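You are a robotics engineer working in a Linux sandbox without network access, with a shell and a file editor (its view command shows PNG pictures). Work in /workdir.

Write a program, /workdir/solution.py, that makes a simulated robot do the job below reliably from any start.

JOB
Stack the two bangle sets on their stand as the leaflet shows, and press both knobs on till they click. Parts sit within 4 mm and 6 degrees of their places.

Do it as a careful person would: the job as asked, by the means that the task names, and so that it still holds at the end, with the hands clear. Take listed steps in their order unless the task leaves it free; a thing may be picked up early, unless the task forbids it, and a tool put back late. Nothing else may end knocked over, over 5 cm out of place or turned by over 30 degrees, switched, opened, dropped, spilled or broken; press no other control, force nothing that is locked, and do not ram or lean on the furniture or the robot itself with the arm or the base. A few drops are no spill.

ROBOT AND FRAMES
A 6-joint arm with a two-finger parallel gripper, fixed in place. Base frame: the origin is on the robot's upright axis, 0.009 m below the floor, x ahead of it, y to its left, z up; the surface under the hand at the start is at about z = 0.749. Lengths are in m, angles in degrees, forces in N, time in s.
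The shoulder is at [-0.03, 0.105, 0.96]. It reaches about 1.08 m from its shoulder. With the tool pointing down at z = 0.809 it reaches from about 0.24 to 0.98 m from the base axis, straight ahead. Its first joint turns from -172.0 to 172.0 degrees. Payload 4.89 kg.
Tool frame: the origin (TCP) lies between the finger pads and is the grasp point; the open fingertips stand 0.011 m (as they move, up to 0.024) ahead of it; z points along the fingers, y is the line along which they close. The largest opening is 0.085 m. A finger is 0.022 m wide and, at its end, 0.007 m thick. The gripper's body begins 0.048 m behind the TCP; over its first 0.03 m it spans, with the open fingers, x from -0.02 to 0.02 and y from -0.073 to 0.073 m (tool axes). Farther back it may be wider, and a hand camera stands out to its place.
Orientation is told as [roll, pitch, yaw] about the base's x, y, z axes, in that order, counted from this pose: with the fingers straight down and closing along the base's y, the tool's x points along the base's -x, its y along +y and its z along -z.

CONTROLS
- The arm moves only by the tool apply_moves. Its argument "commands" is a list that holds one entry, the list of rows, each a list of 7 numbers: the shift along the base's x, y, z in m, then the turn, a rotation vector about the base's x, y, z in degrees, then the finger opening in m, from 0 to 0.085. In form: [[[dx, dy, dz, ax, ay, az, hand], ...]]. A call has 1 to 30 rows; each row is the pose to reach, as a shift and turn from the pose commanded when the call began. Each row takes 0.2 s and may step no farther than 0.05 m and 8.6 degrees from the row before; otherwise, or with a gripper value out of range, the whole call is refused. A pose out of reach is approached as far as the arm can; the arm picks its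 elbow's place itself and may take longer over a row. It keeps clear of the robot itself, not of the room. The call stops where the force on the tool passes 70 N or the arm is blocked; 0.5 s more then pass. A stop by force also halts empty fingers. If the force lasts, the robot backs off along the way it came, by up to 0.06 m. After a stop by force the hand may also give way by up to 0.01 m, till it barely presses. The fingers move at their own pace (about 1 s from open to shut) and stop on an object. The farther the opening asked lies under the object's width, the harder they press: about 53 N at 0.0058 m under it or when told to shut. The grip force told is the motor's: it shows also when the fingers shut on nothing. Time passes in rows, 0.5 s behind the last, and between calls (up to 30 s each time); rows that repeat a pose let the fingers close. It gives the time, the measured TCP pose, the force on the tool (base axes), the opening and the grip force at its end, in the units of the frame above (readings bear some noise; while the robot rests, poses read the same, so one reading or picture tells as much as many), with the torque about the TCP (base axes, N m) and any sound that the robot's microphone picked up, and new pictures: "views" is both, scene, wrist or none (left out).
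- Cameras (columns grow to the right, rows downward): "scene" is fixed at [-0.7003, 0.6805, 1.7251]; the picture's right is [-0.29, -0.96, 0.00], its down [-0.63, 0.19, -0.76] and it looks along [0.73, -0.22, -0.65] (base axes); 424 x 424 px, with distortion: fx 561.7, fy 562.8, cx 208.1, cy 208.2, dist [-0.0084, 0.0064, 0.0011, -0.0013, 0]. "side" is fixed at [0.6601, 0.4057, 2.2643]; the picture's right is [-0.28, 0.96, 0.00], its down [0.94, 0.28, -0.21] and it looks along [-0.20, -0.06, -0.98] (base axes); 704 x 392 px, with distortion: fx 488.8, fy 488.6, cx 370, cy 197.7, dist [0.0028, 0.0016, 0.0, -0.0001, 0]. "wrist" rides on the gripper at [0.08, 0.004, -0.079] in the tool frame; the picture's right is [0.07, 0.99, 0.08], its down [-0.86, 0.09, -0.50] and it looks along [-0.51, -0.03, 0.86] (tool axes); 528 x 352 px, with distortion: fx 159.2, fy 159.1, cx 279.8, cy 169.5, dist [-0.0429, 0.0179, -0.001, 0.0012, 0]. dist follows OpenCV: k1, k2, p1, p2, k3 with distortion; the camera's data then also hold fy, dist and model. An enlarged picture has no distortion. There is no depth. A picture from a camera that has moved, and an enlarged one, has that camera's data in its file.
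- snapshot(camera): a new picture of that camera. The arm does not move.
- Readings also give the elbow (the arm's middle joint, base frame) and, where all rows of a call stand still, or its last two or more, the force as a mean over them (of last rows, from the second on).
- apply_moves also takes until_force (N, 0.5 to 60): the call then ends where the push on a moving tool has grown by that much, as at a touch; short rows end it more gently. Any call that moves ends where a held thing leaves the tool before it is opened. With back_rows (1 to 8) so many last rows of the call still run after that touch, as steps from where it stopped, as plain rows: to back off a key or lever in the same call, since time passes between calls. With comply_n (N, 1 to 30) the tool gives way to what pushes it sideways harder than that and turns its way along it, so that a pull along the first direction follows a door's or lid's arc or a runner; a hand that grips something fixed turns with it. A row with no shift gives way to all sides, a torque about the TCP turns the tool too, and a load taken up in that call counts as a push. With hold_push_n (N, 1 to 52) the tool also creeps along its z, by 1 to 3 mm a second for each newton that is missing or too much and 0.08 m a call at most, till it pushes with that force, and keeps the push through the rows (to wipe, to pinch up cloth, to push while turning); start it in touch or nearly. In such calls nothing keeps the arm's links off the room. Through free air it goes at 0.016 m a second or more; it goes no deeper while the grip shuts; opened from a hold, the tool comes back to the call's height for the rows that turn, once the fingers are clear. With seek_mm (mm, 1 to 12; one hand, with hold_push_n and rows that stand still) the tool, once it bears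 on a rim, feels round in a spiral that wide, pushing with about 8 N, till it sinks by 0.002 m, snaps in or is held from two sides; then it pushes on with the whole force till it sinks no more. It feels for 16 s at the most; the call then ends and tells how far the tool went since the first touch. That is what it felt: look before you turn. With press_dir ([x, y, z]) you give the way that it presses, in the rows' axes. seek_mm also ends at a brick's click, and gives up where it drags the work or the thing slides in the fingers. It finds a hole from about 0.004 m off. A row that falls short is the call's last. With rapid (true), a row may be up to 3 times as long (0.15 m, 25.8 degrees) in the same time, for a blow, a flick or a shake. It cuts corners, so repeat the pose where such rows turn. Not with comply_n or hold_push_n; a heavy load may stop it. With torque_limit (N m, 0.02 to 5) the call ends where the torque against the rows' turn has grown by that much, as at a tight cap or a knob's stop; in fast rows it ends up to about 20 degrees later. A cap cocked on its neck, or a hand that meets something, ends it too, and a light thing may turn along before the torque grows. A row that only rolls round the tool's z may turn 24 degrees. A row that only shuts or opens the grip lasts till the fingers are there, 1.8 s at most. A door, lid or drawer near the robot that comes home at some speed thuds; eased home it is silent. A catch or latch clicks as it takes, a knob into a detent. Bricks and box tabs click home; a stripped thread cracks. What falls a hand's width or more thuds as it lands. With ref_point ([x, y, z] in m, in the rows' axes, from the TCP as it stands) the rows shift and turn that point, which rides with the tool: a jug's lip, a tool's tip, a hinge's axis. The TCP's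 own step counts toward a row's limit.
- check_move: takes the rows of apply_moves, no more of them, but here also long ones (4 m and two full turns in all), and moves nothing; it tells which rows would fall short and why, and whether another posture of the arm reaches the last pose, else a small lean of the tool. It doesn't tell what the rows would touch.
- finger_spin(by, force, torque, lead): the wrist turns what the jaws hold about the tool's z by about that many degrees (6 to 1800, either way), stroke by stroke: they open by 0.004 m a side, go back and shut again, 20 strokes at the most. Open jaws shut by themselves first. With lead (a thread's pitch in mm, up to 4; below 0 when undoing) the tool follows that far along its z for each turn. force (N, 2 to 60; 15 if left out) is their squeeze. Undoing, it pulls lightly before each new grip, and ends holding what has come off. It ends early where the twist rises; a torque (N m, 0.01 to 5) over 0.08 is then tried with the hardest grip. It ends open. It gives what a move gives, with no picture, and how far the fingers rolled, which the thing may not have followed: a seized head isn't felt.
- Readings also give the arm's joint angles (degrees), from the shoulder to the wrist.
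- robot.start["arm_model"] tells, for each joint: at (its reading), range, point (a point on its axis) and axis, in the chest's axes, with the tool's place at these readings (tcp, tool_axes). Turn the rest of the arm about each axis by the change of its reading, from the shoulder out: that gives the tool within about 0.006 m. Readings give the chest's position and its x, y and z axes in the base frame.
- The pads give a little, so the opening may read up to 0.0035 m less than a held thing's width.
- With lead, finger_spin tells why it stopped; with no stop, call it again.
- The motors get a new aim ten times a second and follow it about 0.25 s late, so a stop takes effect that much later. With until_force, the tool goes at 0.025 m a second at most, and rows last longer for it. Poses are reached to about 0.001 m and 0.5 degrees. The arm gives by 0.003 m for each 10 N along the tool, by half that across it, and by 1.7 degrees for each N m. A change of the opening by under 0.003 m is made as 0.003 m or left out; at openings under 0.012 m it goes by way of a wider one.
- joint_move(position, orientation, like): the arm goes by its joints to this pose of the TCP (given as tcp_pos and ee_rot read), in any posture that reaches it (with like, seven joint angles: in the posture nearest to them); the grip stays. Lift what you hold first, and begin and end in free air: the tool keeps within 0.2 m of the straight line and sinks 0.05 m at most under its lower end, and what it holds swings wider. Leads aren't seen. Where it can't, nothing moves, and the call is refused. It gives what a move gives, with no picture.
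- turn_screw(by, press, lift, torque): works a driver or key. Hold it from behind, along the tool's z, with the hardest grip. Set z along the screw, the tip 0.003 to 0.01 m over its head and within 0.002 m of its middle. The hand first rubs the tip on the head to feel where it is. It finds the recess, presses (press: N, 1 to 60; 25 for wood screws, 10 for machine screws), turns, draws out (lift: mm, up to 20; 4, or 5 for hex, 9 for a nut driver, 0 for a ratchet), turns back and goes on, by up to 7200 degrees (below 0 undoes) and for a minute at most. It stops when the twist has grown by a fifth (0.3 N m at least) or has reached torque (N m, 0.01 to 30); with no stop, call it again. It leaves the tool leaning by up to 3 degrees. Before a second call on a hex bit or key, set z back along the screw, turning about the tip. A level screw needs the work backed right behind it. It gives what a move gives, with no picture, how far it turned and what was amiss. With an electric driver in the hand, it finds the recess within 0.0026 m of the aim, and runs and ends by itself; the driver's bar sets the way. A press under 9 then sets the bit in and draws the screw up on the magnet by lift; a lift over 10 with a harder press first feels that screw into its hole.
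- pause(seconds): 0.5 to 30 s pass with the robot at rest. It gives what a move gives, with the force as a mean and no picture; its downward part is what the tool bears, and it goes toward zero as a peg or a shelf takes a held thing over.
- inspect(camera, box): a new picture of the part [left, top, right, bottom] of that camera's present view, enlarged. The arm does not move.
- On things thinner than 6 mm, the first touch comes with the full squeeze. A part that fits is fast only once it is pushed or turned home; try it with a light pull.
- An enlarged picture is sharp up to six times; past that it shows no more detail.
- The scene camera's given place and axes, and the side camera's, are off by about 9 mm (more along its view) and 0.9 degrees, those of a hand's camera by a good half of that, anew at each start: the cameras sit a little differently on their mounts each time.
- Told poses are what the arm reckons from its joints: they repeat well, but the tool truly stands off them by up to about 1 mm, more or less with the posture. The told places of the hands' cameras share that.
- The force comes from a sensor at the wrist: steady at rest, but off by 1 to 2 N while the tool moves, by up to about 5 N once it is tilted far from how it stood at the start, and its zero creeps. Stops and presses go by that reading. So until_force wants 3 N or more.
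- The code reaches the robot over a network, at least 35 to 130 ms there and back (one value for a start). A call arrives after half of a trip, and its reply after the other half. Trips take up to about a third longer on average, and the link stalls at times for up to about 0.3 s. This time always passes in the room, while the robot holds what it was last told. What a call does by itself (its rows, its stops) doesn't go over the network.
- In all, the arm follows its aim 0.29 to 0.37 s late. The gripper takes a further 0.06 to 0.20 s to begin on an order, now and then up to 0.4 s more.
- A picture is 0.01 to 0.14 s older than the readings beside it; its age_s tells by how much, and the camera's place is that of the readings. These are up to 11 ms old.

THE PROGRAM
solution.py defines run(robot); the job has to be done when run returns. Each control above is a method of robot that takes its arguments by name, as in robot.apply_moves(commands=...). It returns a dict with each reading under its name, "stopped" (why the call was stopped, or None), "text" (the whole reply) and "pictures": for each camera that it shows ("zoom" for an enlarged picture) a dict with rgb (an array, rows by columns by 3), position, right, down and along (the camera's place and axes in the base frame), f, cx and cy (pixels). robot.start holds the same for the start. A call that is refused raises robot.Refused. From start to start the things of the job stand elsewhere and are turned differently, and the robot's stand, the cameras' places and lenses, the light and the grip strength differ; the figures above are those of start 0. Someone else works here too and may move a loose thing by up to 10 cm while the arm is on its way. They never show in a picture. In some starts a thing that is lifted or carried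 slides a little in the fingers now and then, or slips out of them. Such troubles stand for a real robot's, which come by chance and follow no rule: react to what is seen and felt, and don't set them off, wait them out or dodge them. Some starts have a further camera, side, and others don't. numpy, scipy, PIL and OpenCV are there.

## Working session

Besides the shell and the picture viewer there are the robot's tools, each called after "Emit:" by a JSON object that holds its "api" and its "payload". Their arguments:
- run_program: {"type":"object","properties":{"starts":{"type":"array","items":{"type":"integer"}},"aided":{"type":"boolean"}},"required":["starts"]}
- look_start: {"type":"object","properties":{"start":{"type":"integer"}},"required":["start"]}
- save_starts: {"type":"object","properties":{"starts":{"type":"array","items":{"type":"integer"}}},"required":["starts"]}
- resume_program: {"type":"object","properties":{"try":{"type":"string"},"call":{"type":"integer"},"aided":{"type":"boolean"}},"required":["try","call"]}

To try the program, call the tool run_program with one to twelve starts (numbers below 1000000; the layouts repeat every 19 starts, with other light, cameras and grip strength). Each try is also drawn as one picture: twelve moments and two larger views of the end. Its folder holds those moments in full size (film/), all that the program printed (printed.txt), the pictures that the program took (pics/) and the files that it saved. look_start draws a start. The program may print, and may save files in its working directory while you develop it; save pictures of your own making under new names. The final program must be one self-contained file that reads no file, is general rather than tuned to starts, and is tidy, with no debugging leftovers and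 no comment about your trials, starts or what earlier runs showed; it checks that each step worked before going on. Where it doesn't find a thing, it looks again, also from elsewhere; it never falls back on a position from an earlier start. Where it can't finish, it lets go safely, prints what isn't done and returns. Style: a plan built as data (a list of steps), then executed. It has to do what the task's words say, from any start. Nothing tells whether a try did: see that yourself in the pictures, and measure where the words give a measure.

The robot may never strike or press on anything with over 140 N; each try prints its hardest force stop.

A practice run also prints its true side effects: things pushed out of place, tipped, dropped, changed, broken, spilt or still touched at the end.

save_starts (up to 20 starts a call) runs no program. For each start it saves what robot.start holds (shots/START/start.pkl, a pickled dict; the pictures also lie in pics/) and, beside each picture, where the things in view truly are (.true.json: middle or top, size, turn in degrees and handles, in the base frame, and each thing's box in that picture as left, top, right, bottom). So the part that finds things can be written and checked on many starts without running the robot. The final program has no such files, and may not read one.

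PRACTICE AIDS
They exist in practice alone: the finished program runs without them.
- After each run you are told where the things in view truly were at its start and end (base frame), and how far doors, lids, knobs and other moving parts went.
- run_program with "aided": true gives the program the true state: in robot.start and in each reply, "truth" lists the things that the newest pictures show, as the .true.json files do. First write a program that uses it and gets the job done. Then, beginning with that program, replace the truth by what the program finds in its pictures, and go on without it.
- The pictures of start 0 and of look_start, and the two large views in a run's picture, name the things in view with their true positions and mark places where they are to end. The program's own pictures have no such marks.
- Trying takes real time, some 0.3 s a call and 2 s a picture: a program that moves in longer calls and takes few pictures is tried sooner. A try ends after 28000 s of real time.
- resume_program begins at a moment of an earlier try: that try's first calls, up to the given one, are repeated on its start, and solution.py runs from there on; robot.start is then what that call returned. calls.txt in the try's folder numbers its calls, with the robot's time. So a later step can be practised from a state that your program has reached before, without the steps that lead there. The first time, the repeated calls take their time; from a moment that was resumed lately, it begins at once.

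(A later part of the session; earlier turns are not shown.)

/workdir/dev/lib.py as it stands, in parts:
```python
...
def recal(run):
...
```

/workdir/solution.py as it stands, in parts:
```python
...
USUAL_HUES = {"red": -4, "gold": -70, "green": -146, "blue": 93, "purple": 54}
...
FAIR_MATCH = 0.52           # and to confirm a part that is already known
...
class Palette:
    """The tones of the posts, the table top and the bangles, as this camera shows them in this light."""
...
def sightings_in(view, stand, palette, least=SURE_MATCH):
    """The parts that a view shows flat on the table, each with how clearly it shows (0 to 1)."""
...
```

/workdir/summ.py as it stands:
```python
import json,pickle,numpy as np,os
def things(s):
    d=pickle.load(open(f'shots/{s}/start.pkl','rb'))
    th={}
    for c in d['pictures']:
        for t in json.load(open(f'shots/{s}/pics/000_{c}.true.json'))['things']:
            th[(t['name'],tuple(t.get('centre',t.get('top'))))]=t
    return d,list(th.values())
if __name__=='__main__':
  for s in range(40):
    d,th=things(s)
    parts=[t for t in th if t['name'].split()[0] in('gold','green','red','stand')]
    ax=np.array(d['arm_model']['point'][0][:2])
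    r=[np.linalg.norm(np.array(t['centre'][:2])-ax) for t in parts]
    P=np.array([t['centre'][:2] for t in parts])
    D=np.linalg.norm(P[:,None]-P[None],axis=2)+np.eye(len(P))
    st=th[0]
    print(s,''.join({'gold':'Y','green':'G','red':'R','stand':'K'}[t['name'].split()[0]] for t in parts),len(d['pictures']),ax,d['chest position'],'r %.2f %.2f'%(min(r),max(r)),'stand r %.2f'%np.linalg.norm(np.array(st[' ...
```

```bash
cd /workdir && ls runs/030_start76 && grep -rl "truly, at the end" runs/030_start76 | head; for d in runs/030_*; do echo $d snaps=$(grep -ciE 'snap|click' $d/calls.txt) thuds=$(grep -ci thud $d/calls.txt); done; tail -5 runs/030_start76/calls.txt
```

```text
calls.txt
film
film.png
pics
printed.txt
solution.py
runs/030_start76 snaps=0 thuds=0
runs/030_start77 snaps=0 thuds=0
runs/030_start78 snaps=0 thuds=0
runs/030_start79 snaps=0 thuds=0
runs/030_start80 snaps=0 thuds=0
runs/030_start81 snaps=0 thuds=0
runs/030_start82 snaps=0 thuds=0
runs/030_start83 snaps=0 thuds=0
runs/030_start84 snaps=0 thuds=0
runs/030_start85 snaps=0 thuds=0
runs/030_start86 snaps=0 thuds=0
runs/030_start87 snaps=0 thuds=0
341 617.0 s apply_moves
342 619.5 s apply_moves
343 621.1 s apply_moves
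344 622.5 s apply_moves
345 624.6 s apply_moves
```

View /workdir/runs/030_start76/film.png

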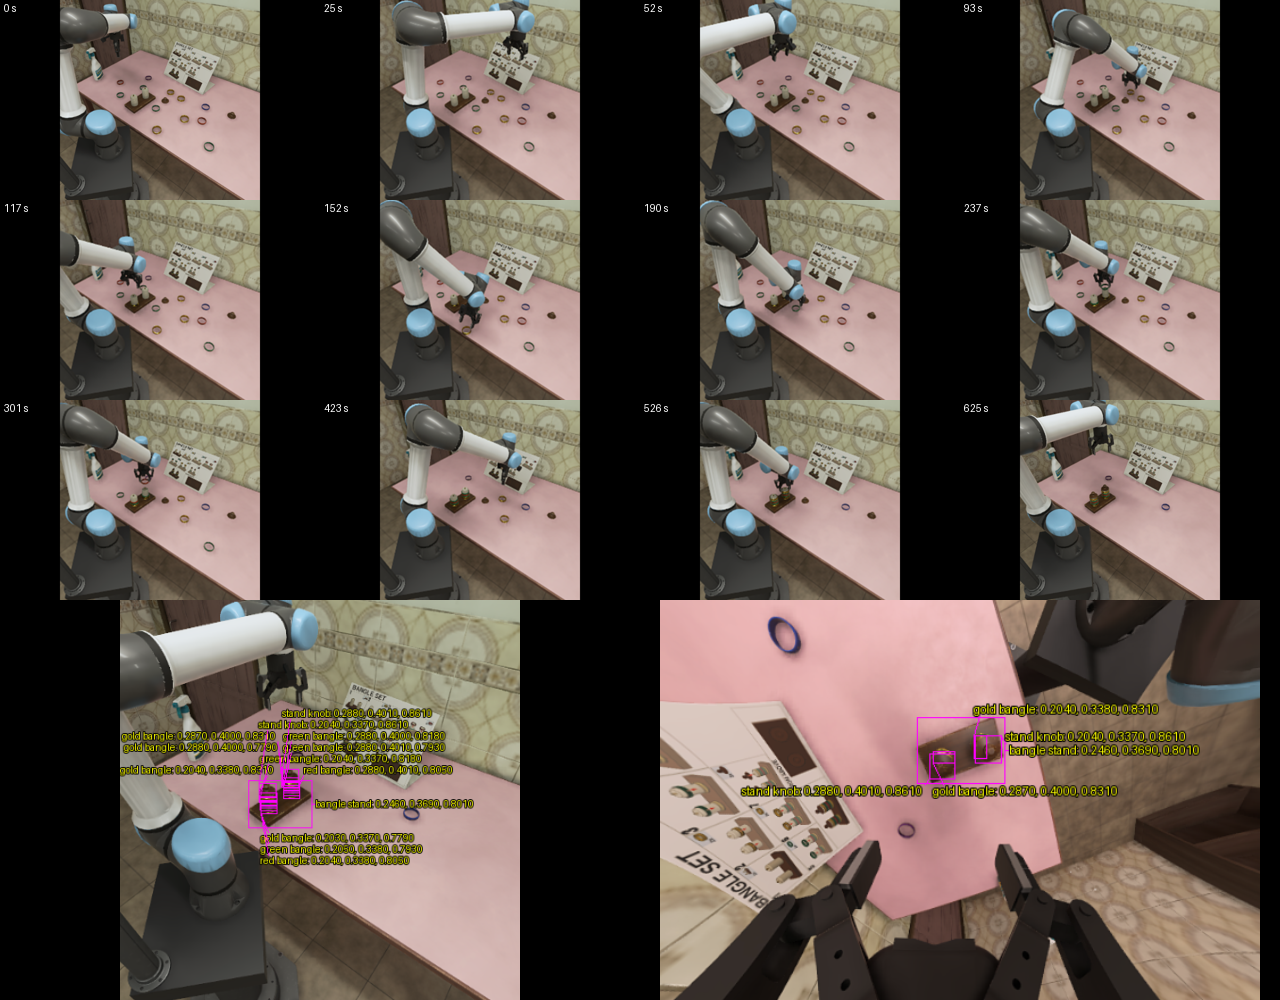

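Emit:
{"api": "run_program", "payload": {"starts": [88,89,90,91,92,93,94,1005,20006,300007,47111,58213]}}

```text
start 88: the program ran to its end; ended at 567 s after 310 calls; force stops 0; side effects: none; picture: runs/031_start88/film.png
truly, at the start (base frame, m): bangle stand middle [0.379, 0.304, 0.797], turned -141.0 degrees; gold bangle middle [0.624, 0.31, 0.753], turned -123.0 degrees; gold bangle middle [0.471, 0.655, 0.753], turned 28.0 degrees; green bangle middle [0.726, -0.058, 0.751], turned -43.0 degrees; green bangle middle [0.491, 0.21, 0.751], turned 106.0 degrees; red bangle middle [0.522, 0.089, 0.751], turned -168.0 degrees; red bangle middle [0.18, 0.471, 0.751], turned 63.0 degrees; green bangle middle [0.672, 0.111, 0.751], turned 73.0 degrees; green bangle middle [0.422, 0.507, 0.751], turned -18.0 degrees; gold bangle middle [0.588, -0.074, 0.753], turned -58.0 degrees; gold bangle middle [0.657, -0.002, 0.753], turned -172.0 degrees; stand knob middle [0.257, 0.58, 0.762], turned -151.0 degrees; stand knob middle [0.786, 0.121, 0.762], turned -45.0 degrees; face wash tube middle [0.439, -0.016, 0.839], turned 178.0 degrees; purple bangle middle [0.529, 0.598, 0.751], turned 88.0 degrees
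truly, at the end (base frame, m): bangle stand middle [0.379, 0.304, 0.797], turned -141.0 degrees; gold bangle middle [0.34, 0.271, 0.775], turned -127.0 degrees; gold bangle middle [0.419, 0.335, 0.775], turned 29.0 degrees; green bangle middle [0.419, 0.336, 0.812], turned -39.0 degrees; green bangle middle [0.338, 0.272, 0.789], turned 99.0 degrees; red bangle middle [0.338, 0.272, 0.8], turned -169.0 degrees; red bangle middle [0.42, 0.335, 0.8], turned 66.0 degrees; green bangle middle [0.339, 0.271, 0.812], turned 69.0 degrees; green bangle middle [0.419, 0.336, 0.789], turned -23.0 degrees; gold bangle middle [0.418, 0.335, 0.826], turned -63.0 degrees; gold bangle middle [0.339, 0.272, 0.826], turned -178.0 degrees; stand knob middle [0.339, 0.272, 0.855], turned -155.0 degrees; stand knob middle [0.419, 0.336, 0.855], turned -51.0 degrees
put a green bangle on post 1 as layer 2: stopped in row 7: the held thing left the tool; the commanded pose is now the measured one
Done: gold, green, red, green, gold and both knobs.

start 89: the program ran to its end; ended at 576 s after 327 calls; force stops 0; side effects: none; picture: runs/031_start89/film.png
truly, at the start (base frame, m): bangle stand middle [0.737, 0.297, 0.788], turned -71.0 degrees; gold bangle middle [0.71, 0.062, 0.743], turned -44.0 degrees; gold bangle middle [0.948, 0.295, 0.743], turned -38.0 degrees; green bangle middle [0.766, 0.466, 0.742], turned 149.0 degrees; green bangle middle [0.944, 0.021, 0.742], turned -114.0 degrees; red bangle middle [0.543, 0.507, 0.742], turned 0.0 degrees; red bangle middle [0.849, 0.137, 0.742], turned 116.0 degrees; green bangle middle [1.073, 0.068, 0.742], turned 144.0 degrees; green bangle middle [0.836, 0.371, 0.742], turned -96.0 degrees;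 gold bangle middle [0.358, 0.483, 0.743], turned 6.0 degrees; gold bangle middle [0.669, 0.518, 0.743], turned 133.0 degrees; stand knob middle [0.686, 0.656, 0.752], turned 114.0 degrees; stand knob middle [0.641, 0.158, 0.752], turned 136.0 degrees
truly, at the end (base frame, m): bangle stand middle [0.737, 0.297, 0.788], turned -71.0 degrees; gold bangle middle [0.72, 0.347, 0.766], turned -16.0 degrees; gold bangle middle [0.754, 0.246, 0.766], turned -40.0 degrees; green bangle middle [0.719, 0.347, 0.78], turned 172.0 degrees; green bangle middle [0.754, 0.247, 0.805], turned -117.0 degrees; red bangle middle [0.72, 0.347, 0.793], turned -18.0 degrees; red bangle middle [0.753, 0.247, 0.793], turned 114.0 degrees; green bangle middle [0.72, 0.347, 0.805], turned 142.0 degrees; green bangle middle [0.753, 0.247, 0.78], turned -94.0 degrees; gold bangle middle [0.72, 0.346, 0.819], turned 9.0 degrees; gold bangle middle [0.754, 0.247, 0.819], turned 136.0 degrees; stand knob middle [0.72, 0.347, 0.849], turned 113.0 degrees; stand knob middle [0.753, 0.247, 0.849], turned 133.0 degrees; purple bangle middle [0.786, 0.595, 0.742], turned 143.0 degrees
put a gold bangle on post 2 as layer 1: the part was no longer in its place
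put a gold bangle on post 2 as layer 1: stopped in row 4: the held thing left the tool; the commanded pose is now the measured one
Done: gold, green, red, green, gold and both knobs.

start 90: the program ran to its end; ended at 510 s after 291 calls; force stops 0; side effects: none; picture: runs/031_start90/film.png
truly, at the start (base frame, m): bangle stand middle [0.416, 0.402, 0.807], turned -51.0 degrees; gold bangle middle [0.314, 0.562, 0.757], turned -103.0 degrees; gold bangle middle [0.449, 0.106, 0.757], turned -4.0 degrees; green bangle middle [0.308, 0.822, 0.755], turned 139.0 degrees; green bangle middle [0.557, 0.081, 0.755], turned 24.0 degrees; red bangle middle [0.52, 0.442, 0.755], turned -73.0 degrees; red bangle middle [0.659, 0.083, 0.755], turned 65.0 degrees; green bangle middle [0.122, 0.736, 0.755], turned 112.0 degrees; green bangle middle [0.523, 0.575, 0.755], turned -105.0 degrees; gold bangle middle [0.091, 0.532, 0.757], turned 73.0 degrees; gold bangle middle [0.277, 0.331, 0.757], turned -86.0 degrees; stand knob middle [0.162, 0.612, 0.767], turned -94.0 degrees; stand knob middle [0.524, 0.237, 0.767], turned 32.0 degrees
truly, at the end (base frame, m): bangle stand middle [0.416, 0.402, 0.807], turned -51.0 degrees; gold bangle middle [0.379, 0.448, 0.782], turned -105.0 degrees; gold bangle middle [0.453, 0.356, 0.841], turned -2.0 degrees; green bangle middle [0.453, 0.356, 0.825], turned 142.0 degrees; green bangle middle [0.379, 0.447, 0.798], turned 21.0 degrees; red bangle middle [0.453, 0.356, 0.812], turned -78.0 degrees; red bangle middle [0.38, 0.447, 0.812], turned 75.0 degrees; green bangle middle [0.379, 0.447, 0.825], turned 107.0 degrees; green bangle middle [0.454, 0.356, 0.798], turned -108.0 degrees;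 gold bangle middle [0.379, 0.447, 0.841], turned 72.0 degrees; gold bangle middle [0.452, 0.356, 0.782], turned -90.0 degrees; stand knob middle [0.379, 0.447, 0.874], turned -91.0 degrees; stand knob middle [0.453, 0.356, 0.874], turned 27.0 degrees; purple bangle middle [0.396, 0.7, 0.755], turned 158.0 degrees
Done: gold, green, red, green, gold and both knobs.

start 91: the program ran to its end; ended at 503 s after 292 calls; force stops 0; side effects: none; picture: runs/031_start91/film.png
truly, at the start (base frame, m): bangle stand middle [0.541, 0.277, 0.795], turned -76.0 degrees; gold bangle middle [0.306, 0.232, 0.75], turned -38.0 degrees; gold bangle middle [0.697, 0.245, 0.75], turned 75.0 degrees; green bangle middle [0.257, 0.598, 0.748], turned -90.0 degrees; green bangle middle [0.709, -0.05, 0.748], turned 178.0 degrees; red bangle middle [0.641, 0.013, 0.748], turned -166.0 degrees; red bangle middle [0.858, -0.032, 0.748], turned -124.0 degrees; green bangle middle [0.504, 0.48, 0.748], turned -109.0 degrees; green bangle middle [0.391, 0.146, 0.748], turned 68.0 degrees; gold bangle middle [0.398, 0.426, 0.75], turned 27.0 degrees; gold bangle middle [0.412, 0.073, 0.75], turned -176.0 degrees; stand knob middle [0.184, 0.516, 0.759], turned -110.0 degrees; stand knob middle [0.634, 0.363, 0.759], turned -144.0 degrees; blue bangle middle [0.781, 0.089, 0.748], turned 134.0 degrees
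truly, at the end (base frame, m): bangle stand middle [0.541, 0.277, 0.795], turned -76.0 degrees; gold bangle middle [0.527, 0.328, 0.825], turned -36.0 degrees; gold bangle middle [0.527, 0.328, 0.773], turned 76.0 degrees; green bangle middle [0.554, 0.227, 0.811], turned -90.0 degrees; green bangle middle [0.528, 0.33, 0.811], turned 173.0 degrees; red bangle middle [0.529, 0.328, 0.799], turned -165.0 degrees; red bangle middle [0.554, 0.226, 0.799], turned -121.0 degrees; green bangle middle [0.555, 0.226, 0.787], turned -102.0 degrees; green bangle middle [0.528, 0.33, 0.787], turned 58.0 degrees; gold bangle middle [0.554, 0.226, 0.773], turned 28.0 degrees; gold bangle middle [0.555, 0.227, 0.825], turned -175.0 degrees; stand knob middle [0.554, 0.226, 0.855], turned -131.0 degrees; stand knob middle [0.528, 0.329, 0.855], turned -143.0 degrees
Done: gold, green, red, green, gold and both knobs.

start 92: the program ran to its end; ended at 506 s after 291 calls; force stops 0; side effects: none; picture: runs/031_start92/film.png
truly, at the start (base frame, m): bangle stand middle [0.38, 0.413, 0.798], turned -147.0 degrees; gold bangle middle [0.15, 0.75, 0.749], turned 178.0 degrees; gold bangle middle [0.203, 0.451, 0.749], turned -101.0 degrees; green bangle middle [0.911, 0.242, 0.748], turned 86.0 degrees; green bangle middle [0.466, 0.172, 0.748], turned -60.0 degrees; red bangle middle [0.63, 0.481, 0.748], turned -63.0 degrees; red bangle middle [0.55, 0.529, 0.748], turned -72.0 degrees; green bangle middle [0.354, 0.592, 0.748], turned -53.0 degrees; green bangle middle [0.751, 0.1, 0.748], turned 13.0 degrees; gold bangle middle [0.158, 0.616, 0.749], turned 113.0 degrees; gold bangle middle [0.563, 0.319, 0.749], turned -74.0 degrees; stand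 knob middle [0.413, 0.892, 0.759], turned -111.0 degrees; stand knob middle [0.812, 0.328, 0.759], turned -107.0 degrees
truly, at the end (base frame, m): bangle stand middle [0.38, 0.413, 0.798], turned -147.0 degrees; gold bangle middle [0.428, 0.444, 0.831], turned -178.0 degrees; gold bangle middle [0.332, 0.381, 0.774], turned -100.0 degrees; green bangle middle [0.429, 0.445, 0.816], turned 86.0 degrees; green bangle middle [0.428, 0.443, 0.789], turned -57.0 degrees; red bangle middle [0.428, 0.444, 0.803], turned -67.0 degrees; red bangle middle [0.332, 0.382, 0.803], turned -71.0 degrees; green bangle middle [0.332, 0.382, 0.789], turned -57.0 degrees; green bangle middle [0.333, 0.382, 0.816], turned 14.0 degrees; gold bangle middle [0.332, 0.382, 0.831], turned 111.0 degrees; gold bangle middle [0.428, 0.444, 0.774], turned -67.0 degrees; stand knob middle [0.428, 0.444, 0.863], turned -114.0 degrees; stand knob middle [0.332, 0.382, 0.863], turned -103.0 degrees
Done: gold, green, red, green, gold and both knobs.

start 93: the program ran to its end; ended at 575 s after 314 calls; force stops 0; side effects: none; picture: runs/031_start93/film.png
truly, at the start (base frame, m): bangle stand middle [0.401, 0.401, 0.795], turned -137.0 degrees; gold bangle middle [0.374, 0.562, 0.75], turned 40.0 degrees; gold bangle middle [0.587, 0.474, 0.75], turned 131.0 degrees; green bangle middle [0.334, 0.786, 0.748], turned -13.0 degrees; green bangle middle [0.786, 0.033, 0.748], turned 170.0 degrees; red bangle middle [0.874, 0.155, 0.748], turned -52.0 degrees; red bangle middle [0.499, 0.624, 0.748], turned -132.0 degrees; green bangle middle [0.196, 0.785, 0.748], turned 110.0 degrees; green bangle middle [0.476, 0.073, 0.748], turned -12.0 degrees; gold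 bangle middle [0.192, 0.645, 0.75], turned 109.0 degrees; gold bangle middle [0.628, 0.233, 0.75], turned 112.0 degrees; stand knob middle [0.409, 0.904, 0.759], turned -48.0 degrees; stand knob middle [0.397, 0.19, 0.759], turned 150.0 degrees; purple bangle middle [0.487, 0.712, 0.748], turned -178.0 degrees
truly, at the end (base frame, m): bangle stand middle [0.401, 0.401, 0.795], turned -137.0 degrees; gold bangle middle [0.363, 0.364, 0.773], turned 38.0 degrees; gold bangle middle [0.441, 0.436, 0.773], turned 164.0 degrees; green bangle middle [0.44, 0.437, 0.786], turned -9.0 degrees; green bangle middle [0.44, 0.437, 0.811], turned 173.0 degrees; red bangle middle [0.44, 0.436, 0.799], turned -54.0 degrees; red bangle middle [0.362, 0.365, 0.799], turned -131.0 degrees; green bangle middle [0.361, 0.365, 0.811], turned 114.0 degrees; green bangle middle [0.362, 0.364, 0.786], turned -10.0 degrees; gold bangle middle [0.44, 0.437, 0.825], turned 107.0 degrees; gold bangle middle [0.362, 0.364, 0.825], turned 116.0 degrees; stand knob middle [0.44, 0.437, 0.855], turned -43.0 degrees; stand knob middle [0.363, 0.365, 0.855], turned 155.0 degrees
put a red bangle on post 2 as layer 3: the part was not gripped
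Done: gold, green, red, green, gold and both knobs.

start 94: the program ran to its end; ended at 522 s after 296 calls; force stops 0; side effects: none; picture: runs/031_start94/film.png
truly, at the start (base frame, m): bangle stand middle [0.373, 0.252, 0.793], turned 145.0 degrees; gold bangle middle [0.278, 0.531, 0.743], turned -85.0 degrees; gold bangle middle [0.46, 0.493, 0.743], turned 44.0 degrees; green bangle middle [0.656, 0.473, 0.742], turned 129.0 degrees; green bangle middle [0.866, 0.127, 0.742], turned -25.0 degrees; red bangle middle [0.414, 0.758, 0.742], turned -89.0 degrees; red bangle middle [0.61, 0.331, 0.742], turned 25.0 degrees; green bangle middle [0.251, 0.67, 0.742], turned -139.0 degrees; green bangle middle [0.714, 0.27, 0.742], turned 40.0 degrees; gold bangle middle [0.426, 0.08, 0.743], turned -73.0 degrees; gold bangle middle [0.613, 0.209, 0.743], turned -107.0 degrees; stand knob middle [0.415, 0.59, 0.753], turned 102.0 degrees; stand knob middle [0.799, -0.027, 0.753], turned 57.0 degrees; toilet roll middle [0.585, 0.021, 0.784], turned 151.0 degrees
truly, at the end (base frame, m): bangle stand middle [0.373, 0.252, 0.793], turned 145.0 degrees; gold bangle middle [0.42, 0.218, 0.826], turned -86.0 degrees; gold bangle middle [0.326, 0.285, 0.826], turned 41.0 degrees; green bangle middle [0.421, 0.219, 0.784], turned 124.0 degrees; green bangle middle [0.421, 0.218, 0.811], turned -22.0 degrees; red bangle middle [0.421, 0.218, 0.797], turned -90.0 degrees; red bangle middle [0.327, 0.285, 0.797], turned 24.0 degrees; green bangle middle [0.326, 0.285, 0.811], turned -133.0 degrees; green bangle middle [0.326, 0.286, 0.784], turned 30.0 degrees; gold bangle middle [0.325, 0.286, 0.768], turned -75.0 degrees; gold bangle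 middle [0.419, 0.219, 0.768], turned -100.0 degrees; stand knob middle [0.326, 0.286, 0.859], turned 102.0 degrees; stand knob middle [0.42, 0.219, 0.859], turned 53.0 degrees; toilet roll middle [0.585, 0.021, 0.784], turned 151.0 degrees
Done: gold, green, red, green, gold and both knobs.

start 1005: the program ran to its end; ended at 523 s after 297 calls; force stops 0; side effects: none; picture: runs/031_start1005/film.png
truly, at the start (base frame, m): bangle stand middle [0.401, 0.401, 0.795], turned -137.0 degrees; gold bangle middle [0.374, 0.562, 0.75], turned 40.0 degrees; gold bangle middle [0.587, 0.474, 0.75], turned 131.0 degrees; green bangle middle [0.334, 0.786, 0.748], turned -13.0 degrees; green bangle middle [0.786, 0.033, 0.748], turned 170.0 degrees; red bangle middle [0.874, 0.155, 0.748], turned -52.0 degrees; red bangle middle [0.499, 0.624, 0.748], turned -132.0 degrees; green bangle middle [0.196, 0.785, 0.748], turned 110.0 degrees; green bangle middle [0.476, 0.073, 0.748], turned -12.0 degrees; gold bangle middle [0.192, 0.645, 0.75], turned 109.0 degrees; gold bangle middle [0.628, 0.233, 0.75], turned 112.0 degrees; stand knob middle [0.409, 0.904, 0.759], turned -48.0 degrees; stand knob middle [0.397, 0.19, 0.759], turned 150.0 degrees
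truly, at the end (base frame, m): bangle stand middle [0.402, 0.4, 0.795], turned -137.0 degrees; gold bangle middle [0.363, 0.364, 0.773], turned 37.0 degrees; gold bangle middle [0.441, 0.436, 0.773], turned 165.0 degrees; green bangle middle [0.44, 0.436, 0.786], turned -8.0 degrees; green bangle middle [0.44, 0.437, 0.811], turned 174.0 degrees; red bangle middle [0.44, 0.436, 0.799], turned -48.0 degrees; red bangle middle [0.363, 0.364, 0.799], turned -132.0 degrees; green bangle middle [0.363, 0.364, 0.811], turned 114.0 degrees; green bangle middle [0.364, 0.364, 0.786], turned -10.0 degrees; gold bangle middle [0.44, 0.436, 0.825], turned 108.0 degrees; gold bangle middle [0.364, 0.364, 0.825], turned 117.0 degrees; stand knob middle [0.44, 0.436, 0.855], turned -42.0 degrees; stand knob middle [0.363, 0.363, 0.855], turned 156.0 degrees
Done: gold, green, red, green, gold and both knobs.

start 20006: the program ran to its end; ended at 552 s after 298 calls; force stops 0; side effects: none; picture: runs/031_start20006/film.png
truly, at the start (base frame, m): bangle stand middle [0.373, 0.252, 0.793], turned 145.0 degrees; gold bangle middle [0.278, 0.531, 0.743], turned -85.0 degrees; gold bangle middle [0.46, 0.493, 0.743], turned 44.0 degrees; green bangle middle [0.656, 0.473, 0.742], turned 129.0 degrees; green bangle middle [0.866, 0.127, 0.742], turned -25.0 degrees; red bangle middle [0.414, 0.758, 0.742], turned -89.0 degrees; red bangle middle [0.61, 0.331, 0.742], turned 25.0 degrees; green bangle middle [0.251, 0.67, 0.742], turned -139.0 degrees; green bangle middle [0.714, 0.27, 0.742], turned 40.0 degrees; gold bangle middle [0.426, 0.08, 0.743], turned -73.0 degrees; gold bangle middle [0.613, 0.209, 0.743], turned -107.0 degrees; stand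 knob middle [0.415, 0.59, 0.753], turned 102.0 degrees; stand knob middle [0.799, -0.027, 0.753], turned 57.0 degrees; toilet roll middle [0.585, 0.021, 0.784], turned 151.0 degrees
truly, at the end (base frame, m): bangle stand middle [0.373, 0.252, 0.793], turned 145.0 degrees; gold bangle middle [0.42, 0.219, 0.826], turned -86.0 degrees; gold bangle middle [0.326, 0.287, 0.826], turned 42.0 degrees; green bangle middle [0.42, 0.219, 0.784], turned 133.0 degrees; green bangle middle [0.42, 0.218, 0.811], turned -25.0 degrees; red bangle middle [0.42, 0.219, 0.797], turned -92.0 degrees; red bangle middle [0.326, 0.286, 0.797], turned 23.0 degrees; green bangle middle [0.326, 0.286, 0.811], turned -134.0 degrees; green bangle middle [0.326, 0.286, 0.784], turned 36.0 degrees; gold bangle middle [0.327, 0.285, 0.768], turned -77.0 degrees; gold bangle middle [0.42, 0.22, 0.768], turned -112.0 degrees; stand knob middle [0.326, 0.286, 0.859], turned 100.0 degrees; stand knob middle [0.42, 0.219, 0.859], turned 55.0 degrees; toilet roll middle [0.585, 0.021, 0.784], turned 151.0 degrees
Done: gold, green, red, green, gold and both knobs.

start 300007: the program ran to its end; ended at 525 s after 298 calls; force stops 0; side effects: none; picture: runs/031_start300007/film.png
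truly, at the start (base frame, m): bangle stand middle [0.38, 0.413, 0.798], turned -147.0 degrees; gold bangle middle [0.15, 0.75, 0.749], turned 178.0 degrees; gold bangle middle [0.202, 0.451, 0.749], turned -101.0 degrees; green bangle middle [0.911, 0.243, 0.748], turned 86.0 degrees; green bangle middle [0.466, 0.173, 0.748], turned -60.0 degrees; red bangle middle [0.63, 0.481, 0.748], turned -63.0 degrees; red bangle middle [0.55, 0.529, 0.748], turned -72.0 degrees; green bangle middle [0.354, 0.592, 0.748], turned -53.0 degrees; green bangle middle [0.751, 0.1, 0.748], turned 13.0 degrees; gold bangle middle [0.157, 0.616, 0.749], turned 113.0 degrees; gold bangle middle [0.563, 0.32, 0.749], turned -74.0 degrees; stand knob middle [0.413, 0.892, 0.759], turned -111.0 degrees; stand knob middle [0.812, 0.328, 0.759], turned -107.0 degrees
truly, at the end (base frame, m): bangle stand middle [0.38, 0.413, 0.798], turned -147.0 degrees; gold bangle middle [0.428, 0.444, 0.831], turned -179.0 degrees; gold bangle middle [0.332, 0.382, 0.774], turned -102.0 degrees; green bangle middle [0.428, 0.445, 0.816], turned 86.0 degrees; green bangle middle [0.428, 0.444, 0.789], turned -61.0 degrees; red bangle middle [0.428, 0.444, 0.803], turned -66.0 degrees; red bangle middle [0.332, 0.382, 0.803], turned -72.0 degrees; green bangle middle [0.332, 0.382, 0.789], turned -57.0 degrees; green bangle middle [0.332, 0.382, 0.816], turned 14.0 degrees; gold bangle middle [0.332, 0.382, 0.831], turned 110.0 degrees; gold bangle middle [0.428, 0.444, 0.774], turned -70.0 degrees; stand knob middle [0.428, 0.444, 0.863], turned -115.0 degrees; stand knob middle [0.332, 0.382, 0.863], turned -103.0 degrees
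put a green bangle on post 2 as layer 2: the part was no longer in its place
Done: gold, green, red, green, gold and both knobs.

start 47111: the program ran to its end; ended at 550 s after 307 calls; force stops 0; side effects: none; picture: runs/031_start47111/film.png
truly, at the start (base frame, m): bangle stand middle [0.596, 0.484, 0.788], turned -150.0 degrees; gold bangle middle [0.662, 0.143, 0.745], turned -24.0 degrees; gold bangle middle [0.257, 0.627, 0.745], turned -20.0 degrees; green bangle middle [0.293, 0.339, 0.743], turned -2.0 degrees; green bangle middle [0.819, 0.099, 0.743], turned 107.0 degrees; red bangle middle [0.363, 0.397, 0.743], turned 119.0 degrees; red bangle middle [0.378, 0.622, 0.743], turned 83.0 degrees; green bangle middle [0.621, 0.321, 0.743], turned 173.0 degrees; green bangle middle [0.511, 0.548, 0.743], turned -2.0 degrees; gold bangle middle [0.58, 0.247, 0.745], turned 90.0 degrees; gold bangle middle [0.917, 0.255, 0.745], turned -13.0 degrees; stand knob middle [0.196, 0.391, 0.754], turned 154.0 degrees; stand knob middle [0.616, 0.071, 0.754], turned 36.0 degrees
truly, at the end (base frame, m): bangle stand middle [0.596, 0.484, 0.788], turned -150.0 degrees; gold bangle middle [0.641, 0.509, 0.767], turned -24.0 degrees; gold bangle middle [0.552, 0.458, 0.818], turned -19.0 degrees; green bangle middle [0.552, 0.458, 0.804], turned -7.0 degrees; green bangle middle [0.64, 0.509, 0.804], turned 111.0 degrees; red bangle middle [0.552, 0.459, 0.792], turned 124.0 degrees; red bangle middle [0.64, 0.509, 0.792], turned 72.0 degrees; green bangle middle [0.64, 0.51, 0.78], turned 177.0 degrees; green bangle middle [0.552, 0.458, 0.78], turned 0.0 degrees; gold bangle middle [0.551, 0.459, 0.767], turned 89.0 degrees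; gold bangle middle [0.64, 0.51, 0.818], turned -27.0 degrees; stand knob middle [0.552, 0.458, 0.846], turned 153.0 degrees; stand knob middle [0.64, 0.51, 0.846], turned 34.0 degrees; leaflet middle [0.799, 0.656, 0.872], turned -52.0 degrees; purple bangle middle [0.524, 0.722, 0.743], turned -175.0 degrees; blue bangle middle [0.8, 0.325, 0.743], turned 159.0 degrees
put a gold bangle on post 2 as layer 5: the part was no longer in its place
Done: gold, green, red, green, gold and both knobs.

start 58213: the program ran to its end; ended at 638 s after 344 calls; force stops 0; side effects: none; picture: runs/031_start58213/film.png
truly, at the start (base frame, m): bangle stand middle [0.38, 0.413, 0.798], turned -147.0 degrees; gold bangle middle [0.15, 0.75, 0.749], turned 178.0 degrees; gold bangle middle [0.203, 0.451, 0.749], turned -101.0 degrees; green bangle middle [0.911, 0.242, 0.748], turned 86.0 degrees; green bangle middle [0.466, 0.172, 0.748], turned -60.0 degrees; red bangle middle [0.63, 0.481, 0.748], turned -63.0 degrees; red bangle middle [0.55, 0.529, 0.748], turned -72.0 degrees; green bangle middle [0.354, 0.592, 0.748], turned -53.0 degrees; green bangle middle [0.751, 0.1, 0.748], turned 13.0 degrees; gold bangle middle [0.158, 0.616, 0.749], turned 113.0 degrees; gold bangle middle [0.563, 0.319, 0.749], turned -74.0 degrees; stand knob middle [0.413, 0.892, 0.759], turned -111.0 degrees; stand knob middle [0.812, 0.328, 0.759], turned -107.0 degrees
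truly, at the end (base frame, m): bangle stand middle [0.38, 0.413, 0.798], turned -147.0 degrees; gold bangle middle [0.429, 0.444, 0.831], turned -179.0 degrees; gold bangle middle [0.332, 0.382, 0.774], turned -103.0 degrees; green bangle middle [0.428, 0.444, 0.816], turned 80.0 degrees; green bangle middle [0.428, 0.444, 0.789], turned -58.0 degrees; red bangle middle [0.429, 0.445, 0.803], turned -67.0 degrees; red bangle middle [0.332, 0.382, 0.803], turned -71.0 degrees; green bangle middle [0.331, 0.382, 0.789], turned -37.0 degrees; green bangle middle [0.332, 0.382, 0.816], turned 12.0 degrees; gold bangle middle [0.332, 0.383, 0.831], turned 112.0 degrees; gold bangle middle [0.427, 0.444, 0.774], turned -70.0 degrees; stand knob middle [0.428, 0.444, 0.863], turned -114.0 degrees; stand knob middle [0.332, 0.382, 0.863], turned -93.0 degrees
put a green bangle on post 1 as layer 2: stopped in row 5: the held thing left the tool; the commanded pose is now the measured one
put a green bangle on post 1 as layer 2: the part was no longer in its place
put a green bangle on post 1 as layer 4: stopped in row 7: the held thing left the tool; the commanded pose is now the measured one
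Done: gold, green, red, green, gold and both knobs.
```

```bash
cd /workdir && ls runs/031_start93/pics | grep png | tr '\n' ' ' | cut -c1-1500; echo; cat mont.py; grep -n inspect runs/031_start93/calls.txt | sed -n 50,72p | tr '\n' ';'
```

```text
000_scene.png 000_side.png 000_wrist.png 003_zoom.png 005_zoom.png 008_zoom.png 010_zoom.png 013_zoom.png 015_zoom.png 018_zoom.png 020_zoom.png 023_zoom.png 025_zoom.png 028_zoom.png 030_zoom.png 033_zoom.png 036_zoom.png 038_zoom.png 041_zoom.png 043_zoom.png 045_zoom.png 048_zoom.png 050_zoom.png 053_zoom.png 055_zoom.png 058_zoom.png 059_zoom.png 060_zoom.png 061_zoom.png 062_zoom.png 063_zoom.png 065_zoom.png 066_zoom.png 067_zoom.png 068_zoom.png 069_zoom.png 070_zoom.png 073_zoom.png 076_zoom.png 084_zoom.png 094_zoom.png 096_zoom.png 099_zoom.png 106_zoom.png 115_zoom.png 117_zoom.png 120_zoom.png 126_zoom.png 135_zoom.png 137_zoom.png 140_zoom.png 148_zoom.png 157_zoom.png 159_zoom.png 161_zoom.png 167_zoom.png 176_zoom.png 178_zoom.png 181_zoom.png 191_zoom.png 193_zoom.png 195_zoom.png 197_zoom.png 200_zoom.png 209_zoom.png 217_zoom.png 220_zoom.png 222_zoom.png 230_zoom.png 238_zoom.png 240_zoom.png 243_zoom.png 250_zoom.png 257_zoom.png 259_zoom.png 261_zoom.png 269_zoom.png 277_zoom.png 279_zoom.png 282_zoom.png 289_zoom.png 298_zoom.png 300_zoom.png 302_zoom.png 309_zoom.png 318_zoom.png 328_zoom.png 331_zoom.png 338_zoom.png 346_zoom.png 

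import sys,cv2,numpy as np
def mont(ims,n,out,scale=1,labels=None):
    ims=[cv2.resize(i,None,fx=scale,fy=scale,interpolation=cv2.INTER_AREA if scale<1 else cv2.INTER_CUBIC) for i in ims]
    H=max(i.shape[0] for i in ims);W=max(i.shape[1] for i in ims)
    R=(len(ims)+n-1)//n
    c=np.zeros((R*H,n*W,3),np.uint8)
    for k,i in enumerate(ims):
        y,x=k//n*H,k%n*W
        c[y:y+i.shape[0],x:x+i.shape[1]]=i
        if labels: cv2.putText(c,labels[k],(x+3,y+12),0,0.42,(0,255,255),1)
    cv2.imwrite(out,c)
if __name__=='__main__':
    fs=sys.argv[3:]
    mont([cv2.imread(f) for f in fs],int(sys.argv[1]),'/tmp/m.png',float(sys.argv[2]),[f.replace('runs/','').replace('pics/','').replace('.png','') for f in fs])
130:130 224.3 s inspect;132:132 227.3 s inspect;134:134 233.3 s inspect;139:139 242.8 s inspect;147:147 255.4 s inspect;149:149 261.0 s inspect;151:151 266.9 s inspect;160:160 287.1 s inspect;162:162 291.2 s inspect;164:164 295.3 s inspect;166:166 300.1 s inspect;168:168 306.0 s inspect;176:176 324.2 s inspect;184:184 336.9 s inspect;186:186 341.1 s inspect;188:188 347.0 s inspect;195:195 360.1 s inspect;203:203 372.4 s inspect;205:205 377.9 s inspect;207:207 383.8 s inspect;214:214 398.2 s inspect;220:220 407.7 s inspect;222:222 411.1 s inspect;
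```

```bash
cd /workdir && python3 mont.py 4 0.45 $(for n in 178 181 191 193 195 197 200 209; do echo runs/031_start93/pics/${n}_zoom.png; done) && sed -n 149,160p runs/031_start93/calls.txt && cat > dev/t39.py <<'E'
from lib import *
A,st,e=recal('031_start93'); pal=Palette(A[:13],st,dict(USUAL_HUES))
F=sorted(glob.glob('/workdir/runs/031_start93/pics/*_zoom.png'))
for f,v in zip(F,A):
    if f[-12:-9] in '178 181 191 193 195 197 200'.split(): print(f[-12:-9],[(p.kind,p.foot[:2]) for p,_ in sightings_in(v,st,pal,FAIR_MATCH) if p.kind=='red'])
E
cd dev && python3 t39.py; cmp /workdir/solution.py /workdir/runs/031_start93/solution.py && echo same
```

```text
149 261.0 s inspect
150 266.8 s apply_moves
151 266.9 s inspect
152 268.2 s apply_moves
153 269.6 s apply_moves
154 271.0 s apply_moves
155 273.9 s apply_moves
156 276.5 s apply_moves
157 278.7 s apply_moves
158 280.6 s apply_moves
159 287.0 s apply_moves
160 287.1 s inspect
178 [('red', array([0.8741, 0.1548]))]
181 [('red', array([0.874 , 0.1549]))]
191 [('red', array([0.9233, 0.2387]))]
193 [('red', array([0.923 , 0.2387]))]
195 [('red', array([0.9225, 0.2381]))]
197 [('red', array([0.9224, 0.2382]))]
200 [('red', array([0.9228, 0.2382]))]
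same
```

View /tmp/m.png

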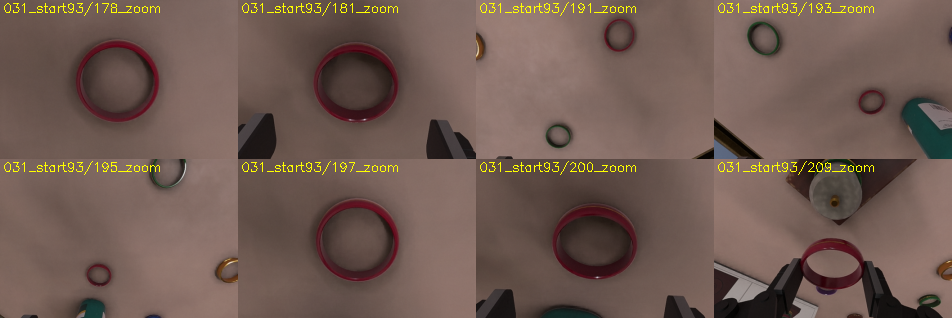

